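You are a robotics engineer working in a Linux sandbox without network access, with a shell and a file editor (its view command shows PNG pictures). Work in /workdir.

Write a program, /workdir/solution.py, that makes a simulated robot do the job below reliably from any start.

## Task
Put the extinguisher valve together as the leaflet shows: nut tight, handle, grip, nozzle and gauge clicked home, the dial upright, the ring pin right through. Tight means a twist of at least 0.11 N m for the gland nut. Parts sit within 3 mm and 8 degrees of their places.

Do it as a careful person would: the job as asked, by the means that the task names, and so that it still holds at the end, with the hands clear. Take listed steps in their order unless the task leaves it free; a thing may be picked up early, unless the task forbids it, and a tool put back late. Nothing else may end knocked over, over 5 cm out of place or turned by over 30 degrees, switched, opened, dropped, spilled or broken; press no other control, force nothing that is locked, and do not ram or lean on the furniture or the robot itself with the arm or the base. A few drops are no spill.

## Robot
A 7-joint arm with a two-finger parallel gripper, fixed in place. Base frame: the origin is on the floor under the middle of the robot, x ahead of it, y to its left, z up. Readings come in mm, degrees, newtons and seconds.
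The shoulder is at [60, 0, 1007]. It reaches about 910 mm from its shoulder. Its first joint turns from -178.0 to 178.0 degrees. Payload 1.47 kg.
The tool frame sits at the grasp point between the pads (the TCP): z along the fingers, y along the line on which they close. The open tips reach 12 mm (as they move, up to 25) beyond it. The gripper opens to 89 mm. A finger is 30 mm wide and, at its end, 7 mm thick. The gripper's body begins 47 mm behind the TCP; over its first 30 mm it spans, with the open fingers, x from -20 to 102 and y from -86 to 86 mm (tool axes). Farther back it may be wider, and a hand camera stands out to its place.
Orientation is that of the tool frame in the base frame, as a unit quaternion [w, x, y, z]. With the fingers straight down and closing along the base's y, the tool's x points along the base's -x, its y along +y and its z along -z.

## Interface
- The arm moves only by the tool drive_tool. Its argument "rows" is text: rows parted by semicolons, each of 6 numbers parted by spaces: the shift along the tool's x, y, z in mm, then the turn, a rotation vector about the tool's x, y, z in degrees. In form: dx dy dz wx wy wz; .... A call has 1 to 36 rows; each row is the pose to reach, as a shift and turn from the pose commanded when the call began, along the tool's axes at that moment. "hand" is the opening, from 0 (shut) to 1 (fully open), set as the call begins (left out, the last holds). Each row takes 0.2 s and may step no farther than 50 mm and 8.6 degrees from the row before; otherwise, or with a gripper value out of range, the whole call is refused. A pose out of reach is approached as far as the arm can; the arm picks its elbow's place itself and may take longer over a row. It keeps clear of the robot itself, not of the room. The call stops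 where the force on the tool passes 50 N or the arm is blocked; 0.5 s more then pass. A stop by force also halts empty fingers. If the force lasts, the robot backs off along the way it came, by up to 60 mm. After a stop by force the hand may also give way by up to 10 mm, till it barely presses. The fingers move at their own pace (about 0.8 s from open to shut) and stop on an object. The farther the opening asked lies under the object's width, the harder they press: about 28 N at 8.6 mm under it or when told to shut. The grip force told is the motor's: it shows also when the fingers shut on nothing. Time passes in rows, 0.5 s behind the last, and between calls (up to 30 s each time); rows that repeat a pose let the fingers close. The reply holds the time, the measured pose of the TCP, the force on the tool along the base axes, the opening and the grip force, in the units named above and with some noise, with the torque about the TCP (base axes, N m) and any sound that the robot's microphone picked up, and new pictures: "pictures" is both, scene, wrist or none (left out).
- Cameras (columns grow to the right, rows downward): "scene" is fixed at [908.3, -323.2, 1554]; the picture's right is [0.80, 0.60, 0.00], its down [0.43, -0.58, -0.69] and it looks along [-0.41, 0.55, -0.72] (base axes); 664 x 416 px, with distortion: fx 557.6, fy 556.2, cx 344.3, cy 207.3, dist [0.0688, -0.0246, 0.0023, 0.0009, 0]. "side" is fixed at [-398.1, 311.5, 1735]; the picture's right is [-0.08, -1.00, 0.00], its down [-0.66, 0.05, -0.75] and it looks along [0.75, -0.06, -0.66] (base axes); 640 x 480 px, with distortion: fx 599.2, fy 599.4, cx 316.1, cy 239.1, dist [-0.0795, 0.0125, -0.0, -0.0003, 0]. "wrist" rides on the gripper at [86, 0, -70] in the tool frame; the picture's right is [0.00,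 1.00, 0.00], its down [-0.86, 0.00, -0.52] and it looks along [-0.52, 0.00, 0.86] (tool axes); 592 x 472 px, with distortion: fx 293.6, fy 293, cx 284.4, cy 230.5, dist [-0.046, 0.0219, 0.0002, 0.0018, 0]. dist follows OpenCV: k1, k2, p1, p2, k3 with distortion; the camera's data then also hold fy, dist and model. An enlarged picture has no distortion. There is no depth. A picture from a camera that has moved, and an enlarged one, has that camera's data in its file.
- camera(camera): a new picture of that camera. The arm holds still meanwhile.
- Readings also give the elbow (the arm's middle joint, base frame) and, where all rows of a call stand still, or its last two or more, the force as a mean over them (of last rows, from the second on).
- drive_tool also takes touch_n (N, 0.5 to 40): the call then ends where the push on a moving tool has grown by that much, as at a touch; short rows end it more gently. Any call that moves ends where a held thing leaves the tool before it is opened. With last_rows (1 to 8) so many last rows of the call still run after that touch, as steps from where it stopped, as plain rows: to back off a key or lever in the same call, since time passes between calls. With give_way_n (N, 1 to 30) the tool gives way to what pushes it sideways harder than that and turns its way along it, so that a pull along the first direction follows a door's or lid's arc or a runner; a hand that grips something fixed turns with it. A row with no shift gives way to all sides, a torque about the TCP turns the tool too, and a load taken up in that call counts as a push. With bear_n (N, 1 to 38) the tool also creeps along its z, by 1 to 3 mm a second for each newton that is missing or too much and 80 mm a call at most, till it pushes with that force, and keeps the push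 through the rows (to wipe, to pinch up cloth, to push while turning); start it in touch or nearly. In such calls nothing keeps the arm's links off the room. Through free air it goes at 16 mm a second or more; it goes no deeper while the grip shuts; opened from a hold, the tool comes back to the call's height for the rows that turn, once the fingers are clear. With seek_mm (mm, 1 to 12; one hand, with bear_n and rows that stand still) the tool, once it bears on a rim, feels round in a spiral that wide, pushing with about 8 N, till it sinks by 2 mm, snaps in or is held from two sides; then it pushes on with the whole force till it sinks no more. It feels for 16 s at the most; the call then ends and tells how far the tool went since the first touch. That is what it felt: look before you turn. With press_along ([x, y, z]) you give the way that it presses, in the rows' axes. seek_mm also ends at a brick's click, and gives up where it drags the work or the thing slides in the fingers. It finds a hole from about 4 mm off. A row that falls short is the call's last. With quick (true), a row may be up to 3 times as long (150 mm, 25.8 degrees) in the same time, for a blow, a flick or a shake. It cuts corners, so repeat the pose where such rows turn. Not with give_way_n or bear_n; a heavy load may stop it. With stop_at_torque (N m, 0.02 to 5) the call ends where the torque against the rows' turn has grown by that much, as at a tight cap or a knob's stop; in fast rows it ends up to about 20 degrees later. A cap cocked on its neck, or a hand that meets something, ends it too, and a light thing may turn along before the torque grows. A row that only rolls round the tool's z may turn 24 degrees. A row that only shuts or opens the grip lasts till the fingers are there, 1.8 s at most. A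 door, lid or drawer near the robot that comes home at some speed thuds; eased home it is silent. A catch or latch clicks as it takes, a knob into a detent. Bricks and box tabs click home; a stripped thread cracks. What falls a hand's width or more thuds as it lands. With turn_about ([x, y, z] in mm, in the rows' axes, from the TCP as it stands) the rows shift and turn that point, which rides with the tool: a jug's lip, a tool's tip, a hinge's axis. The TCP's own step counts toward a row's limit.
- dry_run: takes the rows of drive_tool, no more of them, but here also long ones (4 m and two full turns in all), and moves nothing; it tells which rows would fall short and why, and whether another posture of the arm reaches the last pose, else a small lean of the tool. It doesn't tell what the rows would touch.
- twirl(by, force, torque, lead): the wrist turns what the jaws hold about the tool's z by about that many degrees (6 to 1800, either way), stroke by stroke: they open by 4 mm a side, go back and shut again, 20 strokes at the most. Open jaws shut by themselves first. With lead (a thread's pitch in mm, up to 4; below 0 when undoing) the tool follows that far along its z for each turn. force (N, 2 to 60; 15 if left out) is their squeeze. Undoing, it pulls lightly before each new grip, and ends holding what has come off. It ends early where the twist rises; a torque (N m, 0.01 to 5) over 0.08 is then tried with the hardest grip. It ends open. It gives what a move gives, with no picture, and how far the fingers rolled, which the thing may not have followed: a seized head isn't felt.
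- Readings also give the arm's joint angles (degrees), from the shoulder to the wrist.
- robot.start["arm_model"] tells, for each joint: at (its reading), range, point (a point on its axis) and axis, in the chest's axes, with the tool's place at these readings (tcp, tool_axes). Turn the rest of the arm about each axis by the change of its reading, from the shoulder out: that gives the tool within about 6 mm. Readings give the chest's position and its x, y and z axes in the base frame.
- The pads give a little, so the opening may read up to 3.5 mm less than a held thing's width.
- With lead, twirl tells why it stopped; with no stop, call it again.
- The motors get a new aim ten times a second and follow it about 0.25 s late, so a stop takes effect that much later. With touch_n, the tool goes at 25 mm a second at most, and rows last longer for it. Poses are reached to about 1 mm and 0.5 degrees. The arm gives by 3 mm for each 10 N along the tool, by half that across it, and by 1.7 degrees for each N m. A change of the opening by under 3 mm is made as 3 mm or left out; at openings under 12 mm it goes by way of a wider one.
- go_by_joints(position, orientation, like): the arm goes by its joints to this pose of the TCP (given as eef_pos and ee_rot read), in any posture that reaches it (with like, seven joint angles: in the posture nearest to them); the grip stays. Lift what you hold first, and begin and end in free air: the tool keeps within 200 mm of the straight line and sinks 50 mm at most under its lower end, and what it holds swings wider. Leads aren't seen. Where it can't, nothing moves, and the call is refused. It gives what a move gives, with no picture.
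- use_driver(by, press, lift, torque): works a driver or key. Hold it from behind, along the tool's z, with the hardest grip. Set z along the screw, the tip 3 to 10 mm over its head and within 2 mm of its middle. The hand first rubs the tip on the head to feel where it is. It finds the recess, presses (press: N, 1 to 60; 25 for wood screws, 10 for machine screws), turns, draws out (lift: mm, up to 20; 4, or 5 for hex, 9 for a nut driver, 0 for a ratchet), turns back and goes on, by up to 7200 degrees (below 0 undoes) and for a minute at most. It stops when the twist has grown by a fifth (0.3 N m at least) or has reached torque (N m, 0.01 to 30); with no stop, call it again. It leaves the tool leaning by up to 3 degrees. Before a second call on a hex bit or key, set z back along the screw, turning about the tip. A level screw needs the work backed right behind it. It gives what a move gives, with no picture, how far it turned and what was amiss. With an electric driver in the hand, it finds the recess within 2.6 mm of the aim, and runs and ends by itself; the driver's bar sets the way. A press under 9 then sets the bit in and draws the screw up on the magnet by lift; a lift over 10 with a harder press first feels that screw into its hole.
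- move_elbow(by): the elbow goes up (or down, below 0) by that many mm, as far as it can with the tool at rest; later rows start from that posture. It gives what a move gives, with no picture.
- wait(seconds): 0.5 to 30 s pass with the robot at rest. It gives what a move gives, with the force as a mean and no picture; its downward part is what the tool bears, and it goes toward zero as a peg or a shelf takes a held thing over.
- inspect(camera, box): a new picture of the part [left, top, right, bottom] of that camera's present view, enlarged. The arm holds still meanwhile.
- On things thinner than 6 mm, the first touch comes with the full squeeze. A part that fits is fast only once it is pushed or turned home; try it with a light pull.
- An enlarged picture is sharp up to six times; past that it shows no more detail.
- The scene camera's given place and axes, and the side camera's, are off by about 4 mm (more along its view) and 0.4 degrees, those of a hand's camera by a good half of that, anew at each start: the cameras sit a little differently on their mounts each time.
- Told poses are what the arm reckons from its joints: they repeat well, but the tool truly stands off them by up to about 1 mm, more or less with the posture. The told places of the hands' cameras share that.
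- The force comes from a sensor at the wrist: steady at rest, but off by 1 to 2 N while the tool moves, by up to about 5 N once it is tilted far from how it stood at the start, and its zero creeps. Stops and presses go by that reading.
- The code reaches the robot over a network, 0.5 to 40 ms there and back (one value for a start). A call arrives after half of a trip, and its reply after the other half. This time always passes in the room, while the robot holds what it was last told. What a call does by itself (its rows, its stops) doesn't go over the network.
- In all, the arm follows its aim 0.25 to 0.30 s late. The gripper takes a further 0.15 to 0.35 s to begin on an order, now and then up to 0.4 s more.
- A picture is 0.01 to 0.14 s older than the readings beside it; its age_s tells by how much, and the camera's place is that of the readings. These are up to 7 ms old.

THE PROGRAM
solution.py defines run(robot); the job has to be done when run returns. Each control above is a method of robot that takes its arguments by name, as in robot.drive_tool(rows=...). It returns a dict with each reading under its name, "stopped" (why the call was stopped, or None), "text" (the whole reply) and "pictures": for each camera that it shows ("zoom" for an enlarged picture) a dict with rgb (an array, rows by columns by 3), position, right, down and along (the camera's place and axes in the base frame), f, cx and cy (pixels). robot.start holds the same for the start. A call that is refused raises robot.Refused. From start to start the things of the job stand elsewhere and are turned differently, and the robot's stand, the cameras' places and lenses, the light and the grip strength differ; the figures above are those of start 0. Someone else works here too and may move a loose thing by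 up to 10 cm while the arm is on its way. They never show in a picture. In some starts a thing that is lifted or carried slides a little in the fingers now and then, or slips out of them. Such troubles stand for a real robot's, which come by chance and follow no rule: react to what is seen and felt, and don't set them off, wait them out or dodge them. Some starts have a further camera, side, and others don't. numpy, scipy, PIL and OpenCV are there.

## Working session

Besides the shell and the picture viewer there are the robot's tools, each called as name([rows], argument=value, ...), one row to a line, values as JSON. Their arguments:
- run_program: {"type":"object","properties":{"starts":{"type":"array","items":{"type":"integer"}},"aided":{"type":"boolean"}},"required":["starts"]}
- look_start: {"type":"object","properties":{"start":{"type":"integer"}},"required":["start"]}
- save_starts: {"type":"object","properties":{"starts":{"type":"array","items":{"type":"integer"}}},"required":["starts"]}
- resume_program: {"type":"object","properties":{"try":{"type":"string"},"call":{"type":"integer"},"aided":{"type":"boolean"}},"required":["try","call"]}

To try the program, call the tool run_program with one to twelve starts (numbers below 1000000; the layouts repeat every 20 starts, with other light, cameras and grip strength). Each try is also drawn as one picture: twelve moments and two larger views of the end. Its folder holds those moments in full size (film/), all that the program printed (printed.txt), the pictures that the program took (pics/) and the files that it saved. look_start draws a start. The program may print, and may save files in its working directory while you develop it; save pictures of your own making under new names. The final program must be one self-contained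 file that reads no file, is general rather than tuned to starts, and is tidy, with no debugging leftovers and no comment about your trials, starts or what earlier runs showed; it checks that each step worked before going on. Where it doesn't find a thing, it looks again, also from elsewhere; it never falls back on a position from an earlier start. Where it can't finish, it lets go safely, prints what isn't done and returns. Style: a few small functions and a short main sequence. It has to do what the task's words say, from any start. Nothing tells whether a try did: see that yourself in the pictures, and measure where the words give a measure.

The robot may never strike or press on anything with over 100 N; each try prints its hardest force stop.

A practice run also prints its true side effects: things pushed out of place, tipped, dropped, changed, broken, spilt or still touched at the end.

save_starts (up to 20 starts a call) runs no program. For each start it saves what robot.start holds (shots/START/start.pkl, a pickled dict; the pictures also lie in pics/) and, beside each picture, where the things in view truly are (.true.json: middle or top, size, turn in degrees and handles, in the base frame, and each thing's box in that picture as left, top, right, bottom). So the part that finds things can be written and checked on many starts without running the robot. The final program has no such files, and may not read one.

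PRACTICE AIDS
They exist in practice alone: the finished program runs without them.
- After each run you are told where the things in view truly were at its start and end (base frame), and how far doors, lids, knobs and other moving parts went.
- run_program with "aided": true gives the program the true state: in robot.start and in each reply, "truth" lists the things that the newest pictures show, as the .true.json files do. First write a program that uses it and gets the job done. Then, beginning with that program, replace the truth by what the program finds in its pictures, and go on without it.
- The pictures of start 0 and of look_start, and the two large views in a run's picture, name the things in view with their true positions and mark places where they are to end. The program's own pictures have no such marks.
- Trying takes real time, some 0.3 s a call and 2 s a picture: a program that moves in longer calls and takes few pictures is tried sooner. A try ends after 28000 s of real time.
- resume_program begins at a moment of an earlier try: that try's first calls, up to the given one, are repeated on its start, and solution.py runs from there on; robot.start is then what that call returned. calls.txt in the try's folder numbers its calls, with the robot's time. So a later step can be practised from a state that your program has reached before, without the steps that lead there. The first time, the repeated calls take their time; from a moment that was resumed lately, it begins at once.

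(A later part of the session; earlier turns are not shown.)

```bash
cd /workdir; cat src/3_*.py src/4_*.py
```

```text
# ---------------------------------------------------------------- pictures

BINS = 8
WOOD = np.array([120, 100, 73])


def ramp(x, zero, one):
    return np.clip((x - zero) / (one - zero), 0, 1)


def told_pose(picture):
    return frame(picture["along"], picture["right"], picture["position"])


class View:
    """An undistorted picture with its camera's pose and whatever of the hand may hide things in it."""

    def __init__(self, picture, mount=SAME, screens=(), wood=WOOD):
        self.rgb, self.f, self.centre = picture["rgb"], picture["f"], np.array([picture["cx"], picture["cy"]])
        if "dist" in picture:
            K = np.array([[self.f, 0, self.centre[0]], [0, self.f, self.centre[1]], [0, 0, 1]])
            self.rgb = cv2.undistort(self.rgb, K, np.array(picture["dist"], float))
        self.told = told_pose(picture)
        self.T = self.told @ mount
        self.screens, self.wood = list(screens), wood
        self.size = np.array(self.rgb.shape[1::-1])
        self.cache = {}

    @property
    def eye(self):
        return self.T[:3, 3]

    @property
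    def lens(self):
        return np.array([[self.f, 0, self.centre[0]], [0, self.f, self.centre[1]], [0, 0, 1]]) @ self.T[:3, :3].T

    def project(self, points):
        local = (points - self.eye) @ self.T[:3, :3]
        return self.centre + self.f * local[..., :2] / np.maximum(local[..., 2:], 1), local[..., 2]

    def covers(self, points, margin=3):
        uv = self.project(points)[0]
        return ((uv > margin) & (uv < self.size - 1 - margin)).all(-1)

    def sees(self, points, others=()):
        seen = self.covers(points)
        for shape, T in [*self.screens, *others]:
            seen[seen] = ~shape.hides(apply(inv(T), points[seen]), apply(inv(T), self.eye), -.7)
        return seen

    @cached_property
    def clear(self):
        """Map of the pixels that no screen takes up."""
        columns, rows = self.size // 8
        pixels = grid((np.arange(columns) + .5) * self.size[0] / columns, (np.arange(rows) + .5) * self.size[1] / rows, 1)
        seen = self.sees(self.eye + 900 * pixels @ np.linalg.inv(self.lens).T).reshape(columns, rows).T
        return cv2.resize(np.uint8(seen), (self.size + 1) // 2, interpolation=cv2.INTER_NEAREST)

    def read(self, image, points):
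        """A map's values at the points, and 0 beyond its borders."""
        u, v = np.rint(self.project(points)[0] / 2).astype(int).T
        return image[np.clip(v, 0, image.shape[0] - 1), np.clip(u, 0, image.shape[1] - 1)] * self.covers(points)

    def on_plane(self, uv, z):
        ray = self.T[:3, :3] @ np.r_[(uv - self.centre) / self.f, 1]
        return self.eye + ray * (z - self.eye[2]) / ray[2]

    def smooth(self, sigma, low=(0, 0), high=(None, None)):
        return cv2.GaussianBlur(np.sqrt(self.rgb[low[1]:high[1], low[0]:high[0]] + np.float32(8)), (0, 0), max(1, sigma))

    def sample(self, uv, sigma):
        low = np.maximum(uv.min((0, 1)) - 3 * sigma - 3, 0).astype(int)
        image = self.smooth(sigma, low, (uv.max((0, 1)) + 3 * sigma + 4).astype(int))
        return cv2.remap(image, np.float32(uv - low), None, cv2.INTER_LINEAR, borderMode=cv2.BORDER_REPLICATE)

    def colours(self):
        """How much each pixel looks like each of COLOURS, judged against the bench's wood."""
        r, g, b = np.log((self.smooth(1) ** 2 - 6) / np.float32(self.wood + 2)).transpose(2, 0, 1)
        blue, red, gold = ramp(b - r, .72, .92), ramp(r - g, .25, .55), ramp(g - b, .15, .4)
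        grey = ramp(b - r, .25, .42) * (1 - blue)
        wood = ramp(b - r, .32, .2) * (1 - red) * (1 - gold)
        dark = np.maximum(grey * ramp(g, -.1, -.35), ramp(g, -.7, -1) * (1 - red) * (1 - blue))
        return [blue, red, ramp(g - r, .35, .6) * ramp(g - b, -.3, -.1), gold * (1 - red), dark, grey * ramp(g, -.35, -.1), wood]

    def evidence(self, slack):
        """Maps in per cent at half size: how near an edge of each direction lies, then how near each colour."""
        slack = int(np.clip(round(1.5 ** round(np.log(slack) / np.log(1.5))), 2, 17))
        if slack not in self.cache:
            image = self.smooth(slack / 3)
            gx, gy = (cv2.Sobel(image, -1, *d) * max(1, slack / 3) / 8 for d in ((1, 0), (0, 1)))
            strength = ramp(np.sqrt((gx * gx + gy * gy).sum(2)), .05, .25)
            direction = np.arctan2(2 * (gx * gy).sum(2), (gx * gx - gy * gy).sum(2))
            disc = cv2.getStructuringElement(cv2.MORPH_ELLIPSE, (2 * (slack // 2) + 1,) * 2)
            edges = (strength * ramp(np.cos(direction - 2 * np.pi * k / BINS), .5, .9) for k in range(BINS))
            edges = np.array([cv2.GaussianBlur(cv2.dilate(m, disc), (0, 0), slack / 3)[::2, ::2] for m in edges])
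            colours = [cv2.dilate(m, disc)[::2, ::2] for m in self.colours()]
            self.cache[slack] = np.int8(100 * np.concatenate([edges - .5 * np.roll(edges, BINS // 2, 0), colours]))
        return self.cache[slack]


def visible_edges(shape, T, view, most=2000):
    """Points of the edges that the shape turns to the camera, and the edges' normals in the picture."""
    eye = apply(inv(T), view.eye)
    points, tangents = shape.outline(eye, most)
    front = ~shape.hides(points, eye, .3)
    points, tangents = apply(T, points[front]), tangents[front] @ T[:3, :3].T
    uv, depth = view.project(points)
    along = view.project(points + tangents)[0] - uv
    keep = norm(along) * depth / view.f > .25
    return points[keep], unit(along[keep])[:, ::-1] * [1, -1]


def match_edges(shape, T, view, reach, others):
    """For each visible edge point: its place, its plane's normal, the way to the picture's edge, that edge's strength."""
    points, normals = visible_edges(shape, T, view)
    seen = view.sees(points, others)
    points, normals = points[seen], normals[seen]
    if not len(points):
        return points, points, np.zeros(0), np.zeros(0)
    uv, depth = view.project(points)
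    scale = view.f / np.median(depth)
    step = max(reach * scale, 2.5) / 8
    line = uv[:, None] + step * np.arange(-10, 11)[:, None] * normals[:, None]
    aside = max(1.5, .35 * scale) * normals[:, None, ::-1] * [1, -1]
    profile = view.sample(np.vstack([line - aside, line, line + aside]), .7 * step).reshape(3, -1, 21, 3).mean(0)
    slope = norm(profile[:, 2:] - profile[:, :-2]) * max(1, .7 * step) / (2 * step)
    before, here, after = slope[:, :-2], slope[:, 1:-1], slope[:, 2:]
    peaks = (here > before) & (here >= after)
    best = (peaks * np.sqrt(here) * np.exp(-.7 * (np.arange(-8, 9) / 8) ** 2)).argmax(1)
    a, b, c, found = (v[np.arange(len(best)), best] for v in (before, here, after, peaks))
    offset = step * (best - 8 + np.clip(.5 * (a - c) / np.minimum(a - 2 * b + c, -1e-6), -.5, .5))
    planes = np.column_stack([normals, -(normals * (uv - view.centre)).sum(1) / view.f]) @ view.T[:3, :3].T
    return points, planes, offset * depth / view.f, found * ramp(b, .04, .24)


def motion_rows(points, planes, F):
    """How the points move along the plane normals under small shifts and turns of frame F."""
    n = planes @ F[:3, :3]
    return np.hstack([n, np.radians(np.cross(apply(inv(F), points), n))])


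def fit(shape, T, views, play, others=(), axes=None, reaches=(2.5, 1.7, 1.2, .8, .5, .5), mount_play=None, tolerance=.4):
    """Refine a pose by its edges; `play` is its uncertainty along and about `axes` (else the base's, at its middle).

    Each of several views may be a little off by itself. With `mount_play` their common camera mount is refined too.
    Returns the pose and the share of edges found.
    """
    F = shift(apply(T, shape.middle)) if axes is None else axes
    plays = np.r_[play, mount_play or [0] * 6, [.7 * (len(views) > 1)] * 2 * len(views)]
    prior = np.diag(.5 / np.maximum(plays, 1e-3)) ** 2
    start, moved, x = T, [copy(v) for v in views], np.zeros(len(plays))
    for reach in reaches:
        matches = [match_edges(shape, T, v, reach, others) for v in moved]
        cameras = [-motion_rows(*m[:2], v.T) for m, v in zip(matches, moved)]
        J = np.hstack([np.vstack([motion_rows(*m[:2], F) for m in matches]), np.vstack(cameras),
                       block_diag(*(rows[:, :2] for rows in cameras))])
        offset, strength = (np.concatenate([m[i] for m in matches]) for i in (2, 3))
        share = np.concatenate([np.full(len(m[2]), 16 / max(len(m[2]), 40)) for m in matches])
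        step = np.zeros(len(x))
        for _ in range(6):
            weight = share * strength / (1 + ((offset - J @ step) / (reach / 3)) ** 2)
            step = np.linalg.solve(J.T * weight @ J + prior, J.T @ (weight * offset) - prior @ x)
        x += step
        T = F @ nudge(x[:6]) @ inv(F) @ start
        for view, given, own in zip(moved, views, x[12:].reshape(-1, 2)):
            view.T = given.T @ nudge(x[6:12]) @ shift([*own, 0])
    for view in views if mount_play else ():
        view.T = view.T @ nudge(x[6:12])
    return T, (strength * (np.abs(offset - J @ step) < tolerance)).sum() / max(len(offset), 20)


def edge_marks(shape, T, view):
    """Edge points of a placed shape, and the evidence map in which each should score."""
    points, normals = visible_edges(shape, T, view, 150)
    return points, np.round(np.arctan2(normals[:, 1], normals[:, 0]) * BINS / np.pi).astype(int) % BINS


def colour_marks(shape, T, view):
    """Painted points of a placed shape and their maps. Bright metal mirrors the bench except near its top."""
    points, bright = apply(T, shape.painted), shape.colours == COLOURS.index("bright")
    mirroring = bright & (points[:, 2] < points[bright, 2].max(initial=-np.inf) - 4)
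    front = ~shape.hides(shape.painted, apply(inv(T), view.eye), .6) & ~mirroring
    return points[front], BINS + shape.colours[front]


def support(marks, shape, T, spots, views, slack):
    """How well the views bear out the marks of the shape at pose T, shifted to each of some close-lying spots."""
    middle, total, weight = spots.mean(0), np.zeros(len(spots)), np.zeros(len(spots))
    for view in views:
        points, kinds = marks(shape, shift(middle) @ T, view)
        if len(points):
            maps = view.evidence(slack * view.f / norm(middle + T[:3, 3] - view.eye))
            rays, moves = (np.float32(view.lens @ p.T) for p in (points - view.eye, spots - middle))
            u, v, w = rays[:, None] + moves[..., None]
            u, v = u / (2 * w), v / (2 * w)
            inside = cv2.remap(view.clear, u, v, cv2.INTER_NEAREST)
            values = cv2.remap(maps.reshape(-1, maps.shape[2]), u, v + np.float32(kinds * maps.shape[1]), cv2.INTER_NEAREST)
            total += (values * inside).mean(1) / 100
            weight += inside.mean(1)
    return total / np.maximum(weight + .03, .8)


def matched(shape, T, views, play, others=(), axes=None, slack=2.4):
    """A pose fitted to the views, and how well its edges and colours then agree with them."""
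    T, edges = fit(shape, T, views, play, others, axes, tolerance=slack / 4)
    colours = support(colour_marks, shape, pose(T[:3, :3]), T[None, :3, 3], views, slack / 2)[0]
    return T, .65 * edges + .35 * colours * ramp(edges, .1, .4)


def best_match(shape, starts, views, play, others=(), axes=None):
    """The best match from several starting poses. That from the first stands unless another is clearly better."""
    matches = [matched(shape, T, views, play, others, axes) for T in starts]
    return max(matches, key=lambda match: match[1] + .06 * (match is matches[0]))


def scores(shape, T, spots, views, slack):
    """Edges and colours together; the edges are tried only where the colours fit."""
    marks = support(colour_marks, shape, T, spots, views, slack) / 3
    likely = marks > .15
    if likely.any():
        marks[likely] += support(edge_marks, shape, T, spots[likely], views, slack) * 2 / 3
    return marks


def search(shape, poses, spots, views, slack, count=6):
    """The best few distinct placements among the poses shifted to the spots, as (score, pose)."""
    if not len(spots):
        return []
    found = []
    tiles = np.unique(np.floor((spots[:, :2] - spots[:, :2].min(0)) / 80), axis=0, return_inverse=True)[1].ravel()
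    for near in (spots[tiles == tile] for tile in range(tiles.max() + 1)):
        middle = near.mean(0) + 15 * Z
        facing = sorted(views, key=lambda v: angle(middle - v.eye, v.T[:3, 2]) + 40 * (1 - v.read(v.clear, near + 15 * Z).mean()))
        for T in poses:
            marks = scores(shape, T, near, facing[:3 + int(shape.radius > 200)], slack)
            found += [(marks[i], shift(near[i]) @ T) for i in np.argsort(-marks)[:6] if marks[i] > .3]
    best = []
    for mark, T in sorted(found, key=lambda f: -f[0]):
        if all(norm(apply(T, shape.middle) - apply(U, shape.middle)) > 15 for _, U in best):
            best.append((mark, T))
            if len(best) == count:
                break
    return best


# ---------------------------------------------------------------- the arm

class Chain:
    """The arm's kinematics, for many postures at once."""

    def __init__(self, start):
        model, chest = start["arm_model"], pose(np.array(start["chest axes"]).T, start["chest position"])
        self.zero, (self.low, self.high) = np.array(model["at"]), np.array(model["range"]).T
        self.points, self.axes = apply(chest, model["point"]), unit(model["axis"]) @ chest[:3, :3].T
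        self.tool = chest @ pose(np.array(model["tool_axes"]).T, model["tcp"])
        self.shoulder = self.points[0]

    def forward(self, q):
        """Tool poses, and a point and the direction of each joint's axis."""
        T, (points, axes) = np.tile(SAME, (len(q), 1, 1)), np.zeros((2, len(q), 7, 3))
        turns = Rotation.from_rotvec(((q - self.zero)[..., None] * self.axes).reshape(-1, 3), degrees=True)
        for i, R in enumerate(turns.as_matrix().reshape(-1, 7, 3, 3).swapaxes(0, 1)):
            axes[:, i], points[:, i] = T[:, :3, :3] @ self.axes[i], T[:, :3, :3] @ self.points[i] + T[:, :3, 3]
            T[:, :3, :3] = T[:, :3, :3] @ R
            T[:, :3, 3] = points[:, i] - T[:, :3, :3] @ self.points[i]
        return T @ self.tool, points, axes

    def solve(self, goals, q, rounds=30, wrap=False):
        """Postures near q that reach the goals, and whether each does."""
        goals, q = np.array(goals), np.array(np.broadcast_to(q, (len(goals), 7)), float)
        for _ in range(rounds):
            T, points, axes = self.forward(q)
            off = Rotation.from_matrix(goals[:, :3, :3] @ T[:, :3, :3].swapaxes(1, 2)).as_rotvec()
            error = np.hstack([(goals[:, :3, 3] - T[:, :3, 3]) / 300, off])
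            J = np.concatenate([np.cross(axes, T[:, None, :3, 3] - points) / 300, axes], 2)
            step = np.degrees(J @ np.linalg.solve(J.swapaxes(1, 2) @ J + 1e-3 * np.eye(6), error[..., None]))[..., 0]
            q += step * np.minimum(1, 25 / (np.abs(step).max(1, keepdims=True) + 1e-9))
            if wrap:
                q[:, 6] = (q[:, 6] + 180) % 360 - 180
            q = np.clip(q, self.low, self.high)
        return q, np.abs(error).max(1) < 2e-3

    def strain(self, q, table):
        """Cost of postures: infinite at the joints' ends, with a flipped wrist, a low arm or close to the robot's column."""
        T, points, _ = self.forward(q)
        room = np.minimum(q - self.low, self.high - q).min(1)
        hand = [T[:, :3, 3], points[:, 4], T[:, :3, :3] @ CAMERA[:3, 3] + T[:, :3, 3], T[:, :3, 3] - 260 * T[:, :3, 2]]
        column = np.min([norm((p - self.shoulder)[:, :2]) for p in hand], 0)
        cost = (q[:, 2] / 70) ** 2 + (q[:, 4] / 120) ** 2 + 2 * ramp(room, 35, 12) + 2 * ramp(q[:, 3], 65, 35)
        cost += 2.5 * ramp(q[:, 5], 25, 3) + 4 * ramp(np.abs(q[:, 0]), 100, 135)
        high = (points[:, 3, 2] > self.shoulder[2]) & (points[:, 4:, 2].min(1) > table + 85)
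        good = high & (room > 12) & (q[:, 3] > 35) & (q[:, 3] < 166) & (q[:, 5] > 3) & (column > 165)
        return np.where(good, cost + 2 * ramp(column, 240, 165), np.inf)

    def postures(self, goals, table):
        """The easiest posture for each goal, and its strain."""
        goals = np.array(goals)
        wrist = goals[:, :3, 3] - 250 * goals[:, :3, 2] - self.shoulder
        seeds = np.array([(0, 15, 0, 100, 0, 60, 0), (0, 15, 0, 100, 70, 50, -90), (0, 15, 0, 100, -70, 50, 90)], float)
        seeds = seeds[:, None].repeat(len(goals), 1)
        seeds[..., 0] = np.degrees(np.arctan2(wrist[:, 1], wrist[:, 0]))
        q, reached = self.solve(np.tile(goals, (len(seeds), 1, 1)), seeds.reshape(-1, 7), wrap=True)
        strain = np.where(reached, self.strain(q, table), np.inf).reshape(len(seeds), -1)
        best = strain.argmin(0), np.arange(len(goals))
        return q.reshape(seeds.shape)[best], strain[best]


class Arm:
    """The robot's controls in terms of base-frame poses."""

    def __init__(self, robot):
        self.robot, self.reading, self.chain = robot, robot.start, Chain(robot.start)
        self.aim, self.mount, self.wood, self.clicked = self.T, SAME, WOOD, False

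    @property
    def T(self):
        return pose(Rotation.from_quat(np.roll(self.reading["ee_rot"], -1)).as_matrix(), self.reading["eef_pos"])

    @property
    def q(self):
        return np.array(self.reading["joint angles"])

    @property
    def opening(self):
        return self.reading["gripper_width"]

    @property
    def force(self):
        return np.array(self.reading.get("mean force", self.reading["force"]))

    def call(self, control, **arguments):
        try:
            reply = getattr(self.robot, control)(**arguments)
        except self.robot.Refused as refusal:
            raise Refusal(f"{control} was refused: {refusal}") from None
        heard = str(reply.get("heard"))
        self.clicked = (self.clicked or "snap" in heard) and "pop" not in heard
        if "gripper_width" in reply:
            self.reading = reply
        return reply

    def line(self, T, step=40., rest=0, opening=None, **options):
        """Go straight to T in rows of at most `step`, then stand for `rest` rows. True if nothing stopped it."""
        way = twist(inv(self.aim) @ T)
        count = max(1, int(np.ceil(max(norm(way[:3]) / step, norm(way[3:]) / min(8, step)))))
        if count + rest > 36:
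            halfway = self.aim @ nudge(way / 2)
            return self.line(halfway, step, 0, opening, **options) and self.line(T, step, rest, **options)
        rows = ";".join(" ".join(f"{v:.3f}" for v in way * min(1, (i + 1) / count)) for i in range(count + rest))
        if opening is not None:
            options["hand"] = float(np.clip(opening / FULL_OPENING, 0, 1))
        stopped = self.call("drive_tool", rows=rows, **options)["stopped"]
        self.aim = self.T if stopped else T
        return not stopped

    def home_in(self, T):
        """Go straight to T and take out half of what the arm then lacks of it; the rest is scatter."""
        self.line(T, 15, 1)
        lack = twist(inv(self.T) @ T)
        if np.abs(lack).max() > .5:
            self.line(self.aim @ nudge(lack / 2), 15, 1)

    def advance(self, way, length, **guard):
        """Go so far along a direction from where the arm aims. Returns how much of it was left."""
        start = self.T[:3, 3]
        self.line(shift(length * way) @ self.aim, 3 if guard else 15, 1, **guard)
        return length - (self.T[:3, 3] - start) @ way

    def lower(self, length):
        """Go down to a light touch, twice over because the sensor's noise can feign one. Returns the length left."""
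        return self.advance(-Z, self.advance(-Z, length, touch_n=2.5), touch_n=2.5)

    def seek(self, way):
        """Bear lightly along a direction and feel round for an opening."""
        along = (way @ self.T[:3, :3]).tolist()
        if not self.call("drive_tool", rows=";".join(["0 0 0 0 0 0"] * 3), bear_n=8, seek_mm=4, press_along=along)["stopped"]:
            self.aim = self.T
            self.advance(way, 4, touch_n=1)
        self.aim = self.T

    def probe(self, way):
        """Touch at a few spots close round the present one, and end before the one that lies deepest."""
        touches = [self.T]
        for aside in 1.2 * around(way, 5):
            self.line(shift(aside - 2.5 * way) @ touches[0], 15, 1)
            self.advance(way, 6, touch_n=2)
            touches.append(self.T)
        self.line(shift(-2.5 * way) @ max(touches, key=lambda T: T[:3, 3] @ way), 15, 1)

    def press(self, way, length, most, idle):
        """Push on in steps up to a click, a length or a force over `idle`, giving way to side loads. Returns the force."""
        start = self.T[:3, 3]
        for _ in range(25):
            load, gone = self.force - idle, self.T[:3, 3] - start
            if self.clicked or -load @ way > most or gone @ way > length:
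                break
            aside = .2 * load - .7 * gone
            if not self.line(shift(2.5 * way + aside - aside @ way * way) @ self.aim, rest=2):
                break
        self.line(self.T)
        return -load @ way

    def fingers(self, opening):
        self.line(self.aim, opening=opening)

    def glide(self, T, **guard):
        if not self.line(T, 30, **guard) or norm(self.T[:3, 3] - T[:3, 3]) > 5:
            self.aim = self.T
            raise Trouble("the hand was held up on its way")

    def swing(self, way, q):
        """Go by the joints to the last pose of a way, in posture q; if that is refused, follow the way in straight moves."""
        position, orientation = way[-1][:3, 3], np.roll(Rotation.from_matrix(way[-1][:3, :3]).as_quat(), 1)
        try:
            self.call("go_by_joints", position=position.tolist(), orientation=orientation.tolist(), like=q.tolist())
            self.aim = self.T
        except Refusal:
            for T in way[2::3]:
                self.glide(T, touch_n=10)

    def picture(self, point, radius):
        """An enlarged picture of the wrist camera that takes in a ball about the point."""
        lens, local = self.robot.start["pictures"]["wrist"], apply(inv(self.T @ CAMERA @ self.mount), point)
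        size = np.array(lens["rgb"].shape[1::-1])
        half = size * np.clip(lens["f"] * radius / max(local[2], 1) / size[1], 1 / 12, .49)
        middle = np.clip([lens["cx"], lens["cy"]] + lens["f"] * local[:2] / max(local[2], 1), half, size - half)
        reply = self.call("inspect", camera="wrist", box=[int(v) for v in np.r_[middle - half, middle + half]])
        return View(reply["pictures"]["zoom"], self.mount, [(hand_shape(round(self.opening)), self.T)], self.wood)
```

```bash
cd /workdir; cat src/5_*.py src/6_*.py
```

```text
# ---------------------------------------------------------------- the parts

@dataclass(eq=False)
class Holds:
    """Holds on a part that share the direction of the hand."""
    grasp: np.ndarray       # the tool's pose in the part's frame
    shifts: np.ndarray      # from there to each hold, along the tool's axes
    costs: np.ndarray
    width: float
    seats: bool             # firm enough to put the part home with

    def fitted(self, shape):
        """Those of the holds in which nothing but the pads touches the part."""
        hand = hand_shape(self.width + 1.5)
        free = clearances(hand, self.grasp, self.shifts @ self.grasp[:3, :3].T, [(shape, SAME)], 1) > 0
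        return replace(self, shifts=self.shifts[free], costs=self.costs[free])


def pinches(patch, close, ahead, width, leans, least, seats=True, cost=0.):
    """Holds whose pads cover at least that share of a patch of the part's middle plane.

    To seat a part, the covered piece should be centred on the line of push, which runs through the patch's middle.
    """
    groups = []
    for lean, side in product(leans, (1, -1)):
        z = apply(turn(close, lean), ahead)
        F = frame(z, side * np.cross(close, z), np.mean(patch, 0))
        x, _, depth = apply(inv(F), patch).T
        dx, dz = grid(range(-20, 21, 2), np.arange(depth.min() + 1, depth.max() + 6, 1.5)).T[:2, :, None]
        cover = ramp(15 - np.abs(x - dx), .5, 4) * ramp(dz - depth, 0, 4) * (dz - depth < 28)
        centres = cover @ patch / (cover.sum(1, keepdims=True) + 1e-6)
        off_centre = ((apply(inv(F), centres)[:, 0] - dx[:, 0]) / 20) ** 2 + seats * ((centres - np.mean(patch, 0))[:, 0] / 5) ** 2
        costs, firm = cost + 3 * (1 - cover.mean(1)) + (lean / 45) ** 2 + off_centre, cover.mean(1) >= least
        groups.append(Holds(F @ shift(-tip_reach(width) * Z), (dx * X + dz * Z)[firm], costs[firm], width, seats))
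    return [group for group in groups if len(group.costs)]


def axis_patch(low, high):
    return np.outer(np.linspace(low, high, 12), Z)


@dataclass(eq=False)
class Part:
    name: str
    shape: Shape
    rests: list             # the ways in which it can lie, handiest first
    symmetries: list
    holds: list = ()
    seat: np.ndarray = None     # where the hand brings it, in the valve's frame
    way: np.ndarray = None      # the direction in which it goes there
    lead: float = 0.            # the length of that way
    touch: float = 8.           # the force at which it counts as caught on that way
    entered: float = 3.     # how much of the way may then be left if it is rightly in
    sunk: float = None      # its height when it stands in the holder
    settles: float = 0.     # how far it goes on from there
    clicks: bool = False
    stopovers: list = None      # the ways in which to set it down, if not its rests
    headings: int = 0       # in how many directions to try it when looking for it
    pose: np.ndarray = None
    rest: int = 0
    plan: object = None
    placed: bool = False        # it is at its seat, if not yet home
    secured: bool = False       # it has clicked, is tight or was felt to be all the way in
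    home: bool = False
    guesses: tuple = ()

    def __post_init__(self):
        self.stopovers, self.headings = self.stopovers or self.rests, self.headings or max(16, int(self.shape.radius))
        self.rests = [shift(-self.landmark(R)[1] * [1, 1, 0] - bottom(self.shape, R) * Z) @ R for R in self.rests]
        self.holds = [group for group in (group.fitted(self.shape) for group in self.holds) if len(group.costs)]

    def landmark(self, T):
        """The main colour, and a point of it that lies high up and near the middle."""
        main = np.bincount(self.shape.colours).argmax()
        points = apply(T, self.shape.painted[self.shape.colours == main])
        merit = points[:, 2] - .2 * norm((points - points.mean(0))[:, :2])
        return COLOURS[main], points[np.argmax(merit.round(2))]

    def placements(self, rest, count):
        """A rest at so many turns about the upright, unless they are all alike."""
        return [rest] if len(self.symmetries) > 2 and abs(rest[2, 2]) > .99 else [S @ rest for S in spins(360 / count)]


BONNET = Part("bonnet", bonnet_shape(), [SAME], spins(90))


def make_parts():
    """The parts in the leaflet's order."""
    round_, steep, flat = spins(15), (0, 15, 30, 38, 45, 52, 60), (60, 70, 80, 90, 105, 120, 135, 150)
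    both = sorted({k * a for a in steep for k in (1, -1)})
    tip, sides, dropped = partial(turn, Y), [turn(X, 90), turn(X, -90)], shift(10 * Z) @ turn(Y, 90)
    front, ring = pose(np.column_stack([X, Z, -Y])), 59.5 * Z
    spring = Part("spring", spring_shape(), [SAME, tip(90)], round_ + [shift(24 * Z) @ tip(180) @ S for S in round_],
                  pinches(axis_patch(13, 23.5), Y, -Z, 14, steep, .25)
                  + pinches(axis_patch(4, 20), Y, -Z, 14, (80, 90), .3, False)
                  + pinches(2.5 * around(Z, 6) + 12 * Z, Z, X, 24, (0,), .6, False, 2),
                  shift(94.5 * Z), -Z, 16, 3, sunk=17.8, settles=30.5)
    stem = Part("stem", stem_shape(), [SAME, tip(98)], round_,
                pinches(axis_patch(27, 42), Y, -Z, 8, steep, .15)
                + pinches(axis_patch(10, 16), Y, -Z, 15.8, (80, 90, 100), .5, False),
                shift(79 * Z), -Z, 28, 4, sunk=8.8)
    nut = Part("gland nut", nut_shape(), [SAME, tip(90), tip(180)], round_,
               pinches(axis_patch(3, 15.5), Y, -Z, 27, steep, .4) + pinches(axis_patch(.5, 15.5), Y, -Z, 27, flat, .3, False),
               shift(94.2 * Z), -Z, 36, 4, settles=5, stopovers=[SAME, tip(90), dropped])
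    lying = [SAME, *sides, tip(211), tip(180), tip(90)]
    handle = Part("handle", handle_shape(), lying + [tip(-5.7) @ S for S in sides], [SAME],
                  pinches([(x, 0, z) for x in (-6, 2, 10) for z in range(28, 51, 4)], Y, -Z, 37.6, both, .6)
                  + pinches([(x, 0, z) for x in (-6, 2, 10) for z in range(4, 51, 8)], Y, -X, 37.6, both, .25, False, 2)
                  + [g for k in (1, -1) for z, leans in ((24, (35, 42, 48, 54, 70, 90)), (3, (110, 125, 135, 145)))
                     for g in pinches(axis_patch(z, z + 21) + (2, 17.3 * k, 0), X, -Z, 45.7, -k * np.array(leans), .4, False)],
                  shift(77 * Z), -Z, 54, 6, 5, clicks=True, stopovers=lying)
    grip = Part("grip", grip_shape(), [SAME, *sides, tip(175)], [SAME],
                pinches([(x, 0, z) for x in range(-32, -7, 2) for z in (11.5, 13.5, 15.5)], Y, -Z, 27.8, both, .2)
                + pinches([(x, 0, z) for x in range(-8, 8, 4) for z in (4, 8, 12)], Y, -X, 27.8, both, .3, False, 2)
                + [g for k in (1, -1) for g in pinches(grid(range(-38, -13, 4), (7 * k, 11 * k), 8), Z, -k * Y, 15.8,
                                                       (-30, 0, 30), .4, False, 2)],
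                shift([20, 0, 124]), -Z, 16, 6, 4.5, clicks=True, stopovers=[SAME, turn(X, 42), turn(X, -42), tip(-65), *sides, tip(175)])
    pin = Part("ring pin", pin_shape(), [turn(X, 90)], spins(180),
               pinches(ring + 12.8 * around(Y, 20), Y, -Z, 4, both, .4)
               + [g for k in (1, -1) for g in pinches([ring + 2 * k * Y], X, k * Y, 28.6, (-15, 0, 15), .9, cost=2)]
               + [g for k in (1, -1) for g in pinches([ring], X, k * Y, 28.6, (0,), .2, False, 2)],
               shift([-11.9, 26, 119]) @ front, Y, 51, 6, sunk=4.2, headings=90)
    gauge = Part("gauge", gauge_shape(), [SAME, *(tip(a) @ S for a in (90, 41) for S in spins(90)), tip(180)], [SAME],
                 [g for S in round_ for g in pinches(axis_patch(12, 23), S[:3, 1], -Z, 30, steep, .55)]
                 + [g for S in spins(30) for g in pinches(axis_patch(10.5, 23), S[:3, 1], -Z, 30, flat[3:], .35, False)]
                 + [g for d in around(Z, 12) for g in pinches(np.outer(range(6, 14), d) + 17 * Z, Z, -d, 16, (0,), .5, False, 2)],
                 shift([0, -19.2, 60]) @ front, Y, 17, 6, 4.5, sunk=8.8, clicks=True, stopovers=[SAME, tip(90), dropped])
    nozzle = Part("nozzle", nozzle_shape(), [tip(85.7), tip(180), SAME], round_,
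                  pinches(axis_patch(32, 41), Y, -Z, 19.4, (45, 60, 70, 80, 86, 95), .4)
                  + pinches(axis_patch(51, 55), Y, -Z, 23, steep[2:] + flat[1:4], .8, False)
                  + pinches(axis_patch(10, 19), Y, Z, 16, steep[2:] + flat[1:4], .3, False)
                  + pinches(2.5 * around(Z, 6) + 27.6 * Z, Z, X, 55.2, (0,), .6, False, 2),
                  shift([21, 0, 60]) @ tip(90), -X, 17, 3, 6.8, sunk=8.8, clicks=True, stopovers=[tip(85.7), tip(180)])
    return [spring, stem, nut, handle, grip, pin, gauge, nozzle]
# ---------------------------------------------------------------- moving among the things

BENCH_HEIGHT = 750.


def between(T, U, count):
    way = twist(inv(T) @ U)
    return [T @ nudge(way * k / count) for k in range(1, count + 1)]


class Cell(Arm):
    """The arm together with what is known of the bench around it."""

    def __init__(self, robot):
        self.valve = shift(BENCH_HEIGHT * Z)
        self.fixtures, self.strangers, self.outline, self.parts = [], [], None, make_parts()
        self.held, self.in_hand = None, SAME
        super().__init__(robot)

    def call(self, control, **arguments):
        reply = super().call(control, **arguments)
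        if self.held and (self.opening < 1.5 or "left the tool" in str(reply.get("stopped"))):
            part, self.held, self.aim = self.held, None, self.T
            part.pose = None
            raise Trouble(f"the {part.name} slipped out of the fingers")
        return reply

    @property
    def carried(self):
        return self.T @ self.in_hand

    @property
    def table(self):
        return self.valve[2, 3]

    def way(self, part):
        return self.valve[:3, :3] @ part.way

    def from_edge(self, points):
        """How far inside the bench's outline the points lie."""
        return -(points[..., :2] @ self.outline[:, :2].T + self.outline[:, 2]).max(-1)

    def things(self, *without):
        placed = [(p.shape, p.pose) for p in self.parts if p.pose is not None and p not in (self.held, *without)]
        return self.fixtures + self.strangers + placed

    def screened(self, views):
        """The views, with the valve marked as hiding what lies behind it."""
        for view in views:
            view.screens += [(UPRIGHT, self.valve)] + [(p.shape, p.pose) for p in self.parts if p.home]
        return views

    def moving(self, T):
        return [(hand_shape(round(self.opening)), T)] + ([(self.held.shape, T @ self.in_hand)] if self.held else [])

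    def lowest(self, T):
        return min(bottom(*thing) for thing in self.moving(T)) - self.table

    def gap(self, T, within):
        return min(clearance(*thing, self.things(), within) for thing in self.moving(T))

    def raised(self, T, q, height):
        """A pose and posture above T at the given height, drawn in or pushed out as far as the reach needs."""
        rise, inward = height - self.lowest(T), unit((self.chain.shoulder - T[:3, 3]) * [1, 1, 0])
        if rise <= 0:
            return T, q
        goals = [shift(rise * Z + pull * inward) @ T for pull in (0, 30, -40, 70, -80, 120, 190)]
        postures, reached = self.chain.solve(goals, q)
        least = self.gap(T, 8) - 1.5
        for i in np.argsort(np.isinf(self.chain.strain(postures, self.table)), kind="stable"):
            if reached[i] and all(self.gap(U, 8) > least for U in between(T, goals[i], 8)):
                return goals[i], postures[i]
        return None

    def travel(self, T, q, **guard):
        """Go up, over by the joints and down to pose T in posture q, as low as is safe."""
        self.aim = self.T
        for height in (105, 150, 200, 260, 340):
            start, end = self.raised(self.aim, self.q, height), self.raised(T, q, height)
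            if not (start and end):
                continue
            postures = np.linspace(start[1], end[1], 37)
            poses = self.chain.forward(postures)[0]
            least = min(self.gap(start[0], 30) - 8, self.gap(end[0], 30) - 8)
            if all(self.lowest(U) > 85 and self.gap(U, 30) > max(least, 3) for U in poses):
                break
        else:
            raise Trouble("no free way was found")
        if start[0] is not self.aim:
            self.glide(start[0])
        poses[-1], hop = end[0], 36 // int(np.clip(np.ceil(np.abs(start[1] - end[1])[:6].max() / 70), 1, 4))
        for k in range(hop, 37, hop):
            self.swing(poses[k - hop + 1:k + 1], postures[k])
        if end[0] is not T:
            self.glide(T, **guard)

    def look(self, point, radius, side=0, elevation=55, distance=200, roll=None, subject=None):
        """A picture of the point from about `side` degrees off the direction in which the robot stands."""
        toward = self.chain.shoulder - point
        azimuth = np.degrees(np.arctan2(toward[1], toward[0])) + side
        changes = np.array(list(product((0, -25, 25, -50, 50), (0, -14, 14, 28), range(0, 360, 45))))
        ways = [heading(azimuth + a, min(elevation + e, 88)) for a, e, _ in changes]
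        goals = [frame(-way, np.cross(Z, way), point + distance * way) @ turn(Z, spin) @ inv(CAMERA @ self.mount)
                 for way, spin in zip(ways, changes[:, 2])]
        postures, strain = self.chain.postures(goals, self.table)
        cost = strain + (changes[:, 0] / 25) ** 2 + (changes[:, 1] / 18) ** 2 + norm(postures - self.q) / 150
        if roll is not None:
            cost += 6 * (1 - np.cos(np.radians(changes[:, 2] - roll)))
        for shape, U in self.things(subject) if subject else ():
            cost += 4 * shape.hides(apply(inv(U), point + distance * np.array(ways)), apply(inv(U), point), -4)
        for i in np.argsort(cost)[:np.isfinite(cost).sum()]:
            if self.lowest(goals[i]) > 50 and self.gap(goals[i], 25) >= 25:
                with suppress(Trouble):
                    self.travel(goals[i], postures[i])
                    if self.opening < 80 and clearance(hand_shape(FULL_OPENING), self.T, self.things()) > 8:
                        self.fingers(FULL_OPENING)
                    return self.picture(point, radius)
        if distance > 450:
            raise Trouble("no place to look from was found")
        return self.look(point, radius, side, elevation, distance + 70, roll, subject)
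```

```bash
cd /workdir; cat src/7_*.py src/8_*.py
```

```text
# ---------------------------------------------------------------- finding the things

WORK_PLACE = grid(range(-345, 440, 3), range(-230, 210, 3))


def sight_valve(cell, view):
    """Placements of the valve's jig at the blue patches of a picture, as (score, pose)."""
    mask = cv2.morphologyEx((view.colours()[0] > .5).astype(np.uint8), cv2.MORPH_CLOSE, np.ones((5, 5)))
    _, _, sizes, centres = cv2.connectedComponentsWithStats(mask)
    found = []
    for size, centre in zip(sizes[1:, 4], centres[1:]):
        spot = view.on_plane(centre, cell.table + 10) - 10 * Z
        area = size * (norm(spot - view.eye) / view.f) ** 2 / max(.2, unit(view.eye - spot)[2])
        if 1500 < area < 20000 and norm((spot - cell.chain.shoulder)[:2]) < 1000:
            facing = [S for S in spins(10) if S[:3, 1] @ (spot - cell.chain.shoulder) > 0]
            found += search(BODY, facing, spot + grid(*[range(-24, 25, 3)] * 2), [view], 4, 1)
    return found


def valve_sightings(cell):
    """Likely poses of the valve: from the fixed cameras first, then from the wrist on a round over the bench."""
    fixed = [View(picture) for name, picture in cell.robot.start["pictures"].items() if name != "wrist"]
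    rounds = ([cell.look((cell.chain.shoulder + 520 * heading(a)) * [1, 1, 0] + cell.table * Z, 600, 0, 65, 500)]
              for a in (15, -35, 65, -80, 110))
    for views in chain([fixed], rounds):
        found = sorted((f for view in views for f in sight_valve(cell, view)), key=lambda f: -f[0])
        yield from (T for score, T in found[:2] if score > .55)


def find_valve(cell):
    """Find the valve body, and measure on it how the wrist camera sits on its mount."""
    for T in valve_sightings(cell):
        cell.fixtures = [(BODY, T), (LEAFLET, T @ shift(150 * Y))]
        views = [cell.look(apply(T, 45 * Z), 110, 0, 70, 320)]
        pixels = views[0].rgb.reshape(-1, 3)
        cell.wood = views[0].wood = np.median(pixels[pixels[:, 0] > 1.2 * pixels[:, 2]], 0)
        turns = [pose(T[:3, :3]) @ turn(Z, a) for a in range(-12, 13, 3)]
        T = search(BODY, turns, T[:3, 3] + grid(*[range(-20, 21, 2)] * 2), views, 2.5, 1)[0][1]
        ways = [(-75, 45, 200), (-40, 60, 420), (0, 78, 185, 0), (0, 78, 400, 90), (0, 78, 185, 180), (0, 78, 400, 270),
                (40, 60, 420), (75, 45, 200), (0, 42, 200)]
        views += [cell.look(apply(T, 50 * Z), 80, *way) for way in ways]
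        T, score = fit(BODY, T, views, (6, 6, 10, .02, .02, 4), mount_play=(3, 3, 5, .4, .4, .4),
                       reaches=(6, 5, 4, 3, 2.5, 2, 1.5, 1.2, .8, .6, .5))
        if score > .35:
            cell.valve, cell.mount = T, inv(views[0].told) @ views[0].T
            cell.fixtures = [(BODY, T), (LEAFLET, T @ shift(150 * Y))]
            return
    raise Lost("the valve body was not found")


def survey(cell, side):
    """Pictures of the whole work place, from two directions."""
    tiles = apply(cell.valve, grid((-200, 30, 260), (-105, 80)))
    return cell.screened([cell.look(tile, 150, side + k, 58, 400) for k in (-35, 35) for tile in tiles])


def coloured(views, colour, points):
    """For each point, the share of the pictures that show the colour there."""
    votes, count = np.zeros(len(points)), np.zeros(len(points))
    for view in views:
        seen = view.read(view.clear, points)
        votes += seen * view.read(view.evidence(view.f / 120)[BINS + COLOURS.index(colour)], points) / 100
        count += seen
    return votes / np.maximum(count, 1)


def find_fixtures(cell, views):
    """The leaflet, the parts' holder and the outline of the bench."""
    area, facing = apply(cell.valve, WORK_PLACE), pose(cell.valve[:3, :3])
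    spots = apply(cell.valve, grid(range(-150, 151, 5), range(125, 230, 4)))
    spots = spots[(coloured(views, "bright", spots + apply(facing, (0, 4, 9))) > .5)
                  & (coloured(views, "wood", spots - apply(facing, 9 * Y)) > .5)]
    leaflet = search(LEAFLET, [facing @ turn(Z, a) for a in np.arange(-21, 21, 1.2)], spots, views, 4, 1)
    spots = area[coloured(views, "dark", area + 18 * Z) > .5]
    spots = spots[np.mean([coloured(views, "dark", spots + 18 * Z + 48 * d) for d in around(Z, 12)], 0) > .75]
    holder = search(HOLDER, spins(3, 180), spots, views, 3.5, 1)
    if leaflet and leaflet[0][0] > .45:
        cell.fixtures[1] = LEAFLET, leaflet[0][1]
    if holder and holder[0][0] > .45:
        cell.fixtures[2:] = [(HOLDER, fit(HOLDER, holder[0][1], views, (4, 4, .2, 0, 0, 3), reaches=(4, 3, 2, 1.5, 1))[0])]
    cell.outline = ConvexHull(area[coloured(views, "wood", area) > .9][:, :2]).equations


def floor_spots(cell):
    """Points of the work place, each at the height of what is there to lie on."""
    spots = apply(cell.valve, WORK_PLACE)
    spots = spots[cell.from_edge(spots) > -10]
    for shape, T in cell.fixtures:
        covered = shape.contains(apply(inv(T), spots + 6 * Z))
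        if shape is LEAFLET:
            spots = spots[~covered]
        else:
            spots[covered, 2] += 17.8 if shape is HOLDER else 9.8
    return spots


@dataclass(eq=False)
class Sighting:
    part: Part
    pose: np.ndarray
    rest: int
    score: float
    doubt: float            # how unusual it is to lie like that
    lean: float             # how unusual it is to lean there

    @property
    def middle(self):
        return apply(self.pose, self.part.shape.middle)

    def about_turned(self):
        return replace(self, pose=shift(self.middle) @ turn(Z, 180) @ shift(-self.middle) @ self.pose)

    def overlaps(self, other):
        return clearance(self.part.shape, self.pose, [(other.part.shape, other.pose)], 0) < -1.5 or norm(self.middle - other.middle) < 8


def ranked(sightings):
    return sorted((f for f in sightings if f.score > .4), key=lambda f: -f.score)


def refine(cell, sighting, views, slack, loose=False):
    """The sighting fitted closely and rated. A loose fit lets the part lean."""
    play = (3, 3, 3, 6, 6, 6) if loose else (3, 3, .6, 0, 0, 8)
    T, score = matched(sighting.part.shape, sighting.pose, views, play, cell.fixtures[2:], slack=slack)
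    return replace(sighting, pose=T, score=score - sighting.doubt - sighting.lean * loose)


def trials(cell, part, views, floor):
    """The ways in which a part may lie, as (number of the rest, pose, spots where its colour shows)."""
    sockets = [s for shape, T in cell.fixtures if shape is HOLDER and part.sunk for s in apply(T, SOCKETS)]
    for socket in sockets:
        if norm((floor - socket)[:, :2]).min(initial=9) < 5:
            yield 0, SAME, socket + grid((-2, 0, 2), (-2, 0, 2), part.sunk)
    for number, rest in enumerate(part.rests):
        colour, landmark = part.landmark(rest)
        yield number, rest, floor[coloured(views, colour, floor + landmark) > .45]


def sightings(cell, part, views, slack, floor, expected=()):
    """Distinct likely placements of a part, best first. Unless it is expected here, rarer rests are tried only if need be."""
    found = [refine(cell, Sighting(part, T, 0, 0, .03, .1), views, slack) for T in expected]
    for number, rest, spots in trials(cell, part, views, floor):
        for score, T in search(part.shape, part.placements(rest, part.headings), spots, views, slack):
            borne = cell.from_edge(apply(T, part.shape.middle)) > 4
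            if score > .4 and borne and (rest is SAME or clearance(part.shape, T, cell.fixtures, 0) > -4.5):
                perched = rest is not SAME and bottom(part.shape, T) > cell.table + 5
                doubt, lean = .03 * min(number, 2) + .08 * perched, .04 if rest is SAME else .15
                found.append(refine(cell, Sighting(part, T, number, score, doubt, lean), views, slack))
        if not expected and any(f.score > .7 for f in found):
            break
    found = ranked(found + [refine(cell, f.about_turned(), views, slack) for f in ranked(found)[:3]])
    found = ranked(found + [refine(cell, f, views, slack, True) for f in found[:2]])
    return [f for i, f in enumerate(found) if not any(f.overlaps(better) for better in found[:i])]


def recognise(cell, views, slack, floor, wanted=None, expected=()):
    """Sightings of all loose things, best first. One that shares its place with another loses by it."""
    found = []
    for part in [BONNET, *(p for p in cell.parts[::-1] if not p.home)]:
        found += sightings(cell, part, views, slack, floor, expected if part is wanted else ())
        for f in found:
            if f.part is part and f.score > .75 and not wanted and part is not BONNET:
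                floor = floor[~part.shape.contains(apply(inv(f.pose), floor * [1, 1, 0] + f.middle * Z))]
    rivals = [max((g.score for g in found if g is not f and g.overlaps(f)), default=0) for f in found]
    return ranked(replace(f, score=f.score - .2 * ramp(rival - f.score, -.1, .2)) for f, rival in zip(found, rivals))


def allotted(parts, found):
    """One sighting for as many of the parts as can have one, no two in the same place, with the best total score."""
    found = [f for f in found if f.part in parts]
    merit, choices = np.zeros((len(parts), len(found))), {}
    for f in reversed(found):
        slot = parts.index(f.part), next(i for i, g in enumerate(found) if g.overlaps(f))
        merit[slot], choices[slot] = f.score - .3, f
    return [choices[slot] for slot in zip(*linear_sum_assignment(merit, maximize=True)) if slot in choices]


def take_stock(cell, side):
    """Survey the bench and note where each thing is most likely to be."""
    views = survey(cell, side)
    find_fixtures(cell, views)
    found, loose = recognise(cell, views, 3, floor_spots(cell)), [p for p in cell.parts if not p.home]
    chosen = allotted(loose, found)
    cell.strangers = [(BONNET.shape, f.pose) for f in found
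                      if f.part is BONNET and f.score > .6 and not any(f.overlaps(g) for g in chosen)]
    for part in loose:
        guesses = sorted((f for f in found if f.part is part), key=lambda f: f not in chosen)[:3]
        part.guesses = [f.pose for f in guesses]
        if guesses and (part.pose is None or guesses[0].score > .7):
            part.pose = part.guesses[0]


def examine(cell, part, T, least=.55):
    """Look closely at where the part should be, and take over its exact pose if it is there."""
    middle, radius = apply(T, part.shape.middle), part.shape.radius
    views = [cell.look(middle, 1.15 * radius + 22, side, 52, 190 + radius, subject=part) for side in (-50, 50)]
    cell.fixtures[2:] = [(HOLDER, fit(HOLDER, U, views, (1, 1, .1, 0, 0, .5), cell.things()[3:])[0]) for _, U in cell.fixtures[2:]]
    floor = floor_spots(cell)
    floor = floor[norm((floor - middle)[:, :2]) < radius + 20]
    found = [f for f in recognise(cell, cell.screened(views), 2.4, floor, part, [T]) if f.part is part and f.score > least]
    if found:
        part.pose, part.rest = found[0].pose, found[0].rest
    return bool(found)


def locate(cell, part):
    """Find the part exactly; if it is not where it was last seen, survey the bench again from other sides."""
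    if part.pose is not None and examine(cell, part, part.pose):
        return
    for side, least in ((0, .52), (40, .48), (-40, .44)):
        part.pose = None
        take_stock(cell, side)
        if any(examine(cell, part, guess, least) for guess in part.guesses):
            return
    part.pose = None
    raise Lost(f"the {part.name} was not found")


# ---------------------------------------------------------------- choosing holds

MARGIN = 9      # how much wider than a part the fingers open


@dataclass(eq=False)
class Plan:
    """One hold, with the part's pose and the arm's posture where it is taken and where it is brought."""
    cost: float
    group: Holds
    grasp: np.ndarray
    poses: list
    postures: list
    seating: bool


class Site:
    """How easily each of a part's holds can be had while the part is at some pose."""

    def __init__(self, cell, part, T, overrun=(0, 0, 0)):
        self.cell, self.part, self.overrun, self.rated = cell, part, overrun, {}
        self.floor = min(cell.table, bottom(part.shape, T))
        self.poses = np.array([T @ S for S in part.symmetries])
        goals = np.array([self.poses @ group.grasp for group in part.holds])
        self.strain, self.postures = np.full(goals.shape[:2], np.inf), np.zeros((*goals.shape[:2], 7))
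        downward = goals[..., 2, 2] < .1
        if downward.any():
            self.postures[downward], self.strain[downward] = cell.chain.postures(goals[downward], cell.table)

    def rate(self, number):
        """Costs of a group's holds for each of the part's equivalent poses."""
        if number not in self.rated:
            group, strain = self.part.holds[number], self.strain[number]
            costs = self.rated[number] = np.full((len(strain), len(group.costs)), np.inf)
            for i in np.argsort(strain):
                T = self.poses[i] @ group.grasp
                moves = group.shifts @ T[:3, :3].T + self.overrun
                low = bottom(hand_shape(group.width), T) + moves[:, 2] - self.floor
                if strain[i] < costs.min() + 1 and low.max() > 0:
                    gaps = clearances(hand_shape(group.width, MARGIN), T, moves, self.cell.things(self.part), 8)
                    crowding = 4 * ramp(low, 3, 0) + 5 * ramp(gaps, 3, .3) + ramp(gaps, 8, 3)
                    costs[i] = np.where((low > 0) & (gaps > .3), strain[i] + crowding, np.inf)
        return self.rated[number]


def best_hold(here, there, seating):
    """The cheapest Plan that takes the part from one site to the other, or None."""
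    groups, best = here.part.holds, None
    bounds = here.strain.min(1) + there.strain.min(1) + [g.costs.min() if g.seats or not seating else np.inf for g in groups]
    for n in np.argsort(bounds):
        if bounds[n] >= (best.cost if best else np.inf):
            break
        costs = groups[n].costs + here.rate(n).min(0) + there.rate(n).min(0)
        k = costs.argmin()
        if costs[k] < (best.cost if best else np.inf):
            ends = [(site, site.rate(n)[:, k].argmin()) for site in (here, there)]
            best = Plan(costs[k], groups[n], groups[n].grasp @ shift(groups[n].shifts[k]),
                        [site.poses[i] for site, i in ends], [site.postures[n, i] for site, i in ends], seating)
    return best


def free_spots(cell, part):
    """Places on the bench to set the part down at: the roomiest within easy reach first."""
    spots = apply(cell.valve, grid(range(-260, 281, 20), range(-180, 141, 20)))
    spots = spots[cell.from_edge(spots) > part.shape.radius + 12]
    clouds = [apply(T, shape.cloud[::4]) for shape, T in cell.things(part)]
    room = np.min([norm(spots[:, None, :2] - cloud[:, :2]).min(1) for cloud in clouds], 0) - part.shape.radius
    reach = norm((spots - cell.chain.shoulder)[:, :2])
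    cost = ((reach - 520) / 110) ** 2 + 4 * ramp(room, 80, 0) + 2 * ramp(cell.from_edge(spots), 110, 30)
    floor, chosen = floor_spots(cell), []
    for i in np.argsort(cost):
        level = floor[norm(floor - spots[i]).argmin()]
        if room[i] > 5 and norm(level - spots[i]) < 4 and all(norm(spots[i] - other) > 90 for other in chosen):
            chosen.append(spots[i])
    return chosen[:2]


def stood(part, T, spot):
    """The pose, turned like T, in which the part stands on a spot."""
    return shift(spot - apply(T, part.shape.middle) * [1, 1, 0] - bottom(part.shape, T) * Z) @ T


def ledges(cell, part):
    """Poses in which the pin lies on the holder with its ring over the edge, where the fingers can reach below it."""
    flat = [S @ shift((reach - 53, aside, 19.7)) @ turn(Y, 90) @ turn(Z, 90)
            for S, reach in zip(spins(90), (55, 85, 55, 85)) for aside in (-30, 0, 30)]
    poses = [T @ U for shape, T in cell.fixtures if shape is HOLDER for U in flat]
    return [T for T in poses if clearance(part.shape, T, cell.things(part)[3:], 5) > 4]


def cheapest(site, goals):
    """The best Plan from a site to one of the goals, its cost including the way on from there; or None."""
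    plans = [(best_hold(site, goal, onward == 0), onward) for goal, onward in goals]
    return min((replace(p, cost=p.cost + onward) for p, onward in plans if p), key=lambda p: p.cost, default=None)


def best_stopover(cell, part, here, seat):
    """A Plan that sets the part down so that it can be taken better; or None."""
    spots, known = free_spots(cell, part), [(seat, 0)]
    for T in part.stopovers:
        places = [stood(part, U, spot) for spot, U in product(spots, part.placements(T, 12))]
        sites = [Site(cell, part, U) for U in (ledges(cell, part) if part.name == "ring pin" else places)]
        onward = [cheapest(site, known) for site in sites]
        goals = sorted(((site, 3 + (p.cost if p else 30)) for site, p in zip(sites, onward)), key=lambda g: g[1])
        plan = cheapest(here, goals)
        if plan:
            return plan
        known += goals[:4]


def choose_plan(cell, part):
    """Straight to the seat if that is handy, else by way of the bench; or None. A dial has to be read from above first."""
    here, seat = Site(cell, part, part.pose), Site(cell, part, cell.valve @ part.seat, 1.5 * part.clicks * cell.way(part))
    plans = [best_hold(here, seat, True)] if part.name != "gauge" or part.pose[2, 2] > .9 else [None]
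    if not plans[0] or plans[0].cost > 9:
        plans.append(best_stopover(cell, part, here, seat))
    return min(filter(None, plans), key=lambda p: p.cost, default=None)
```

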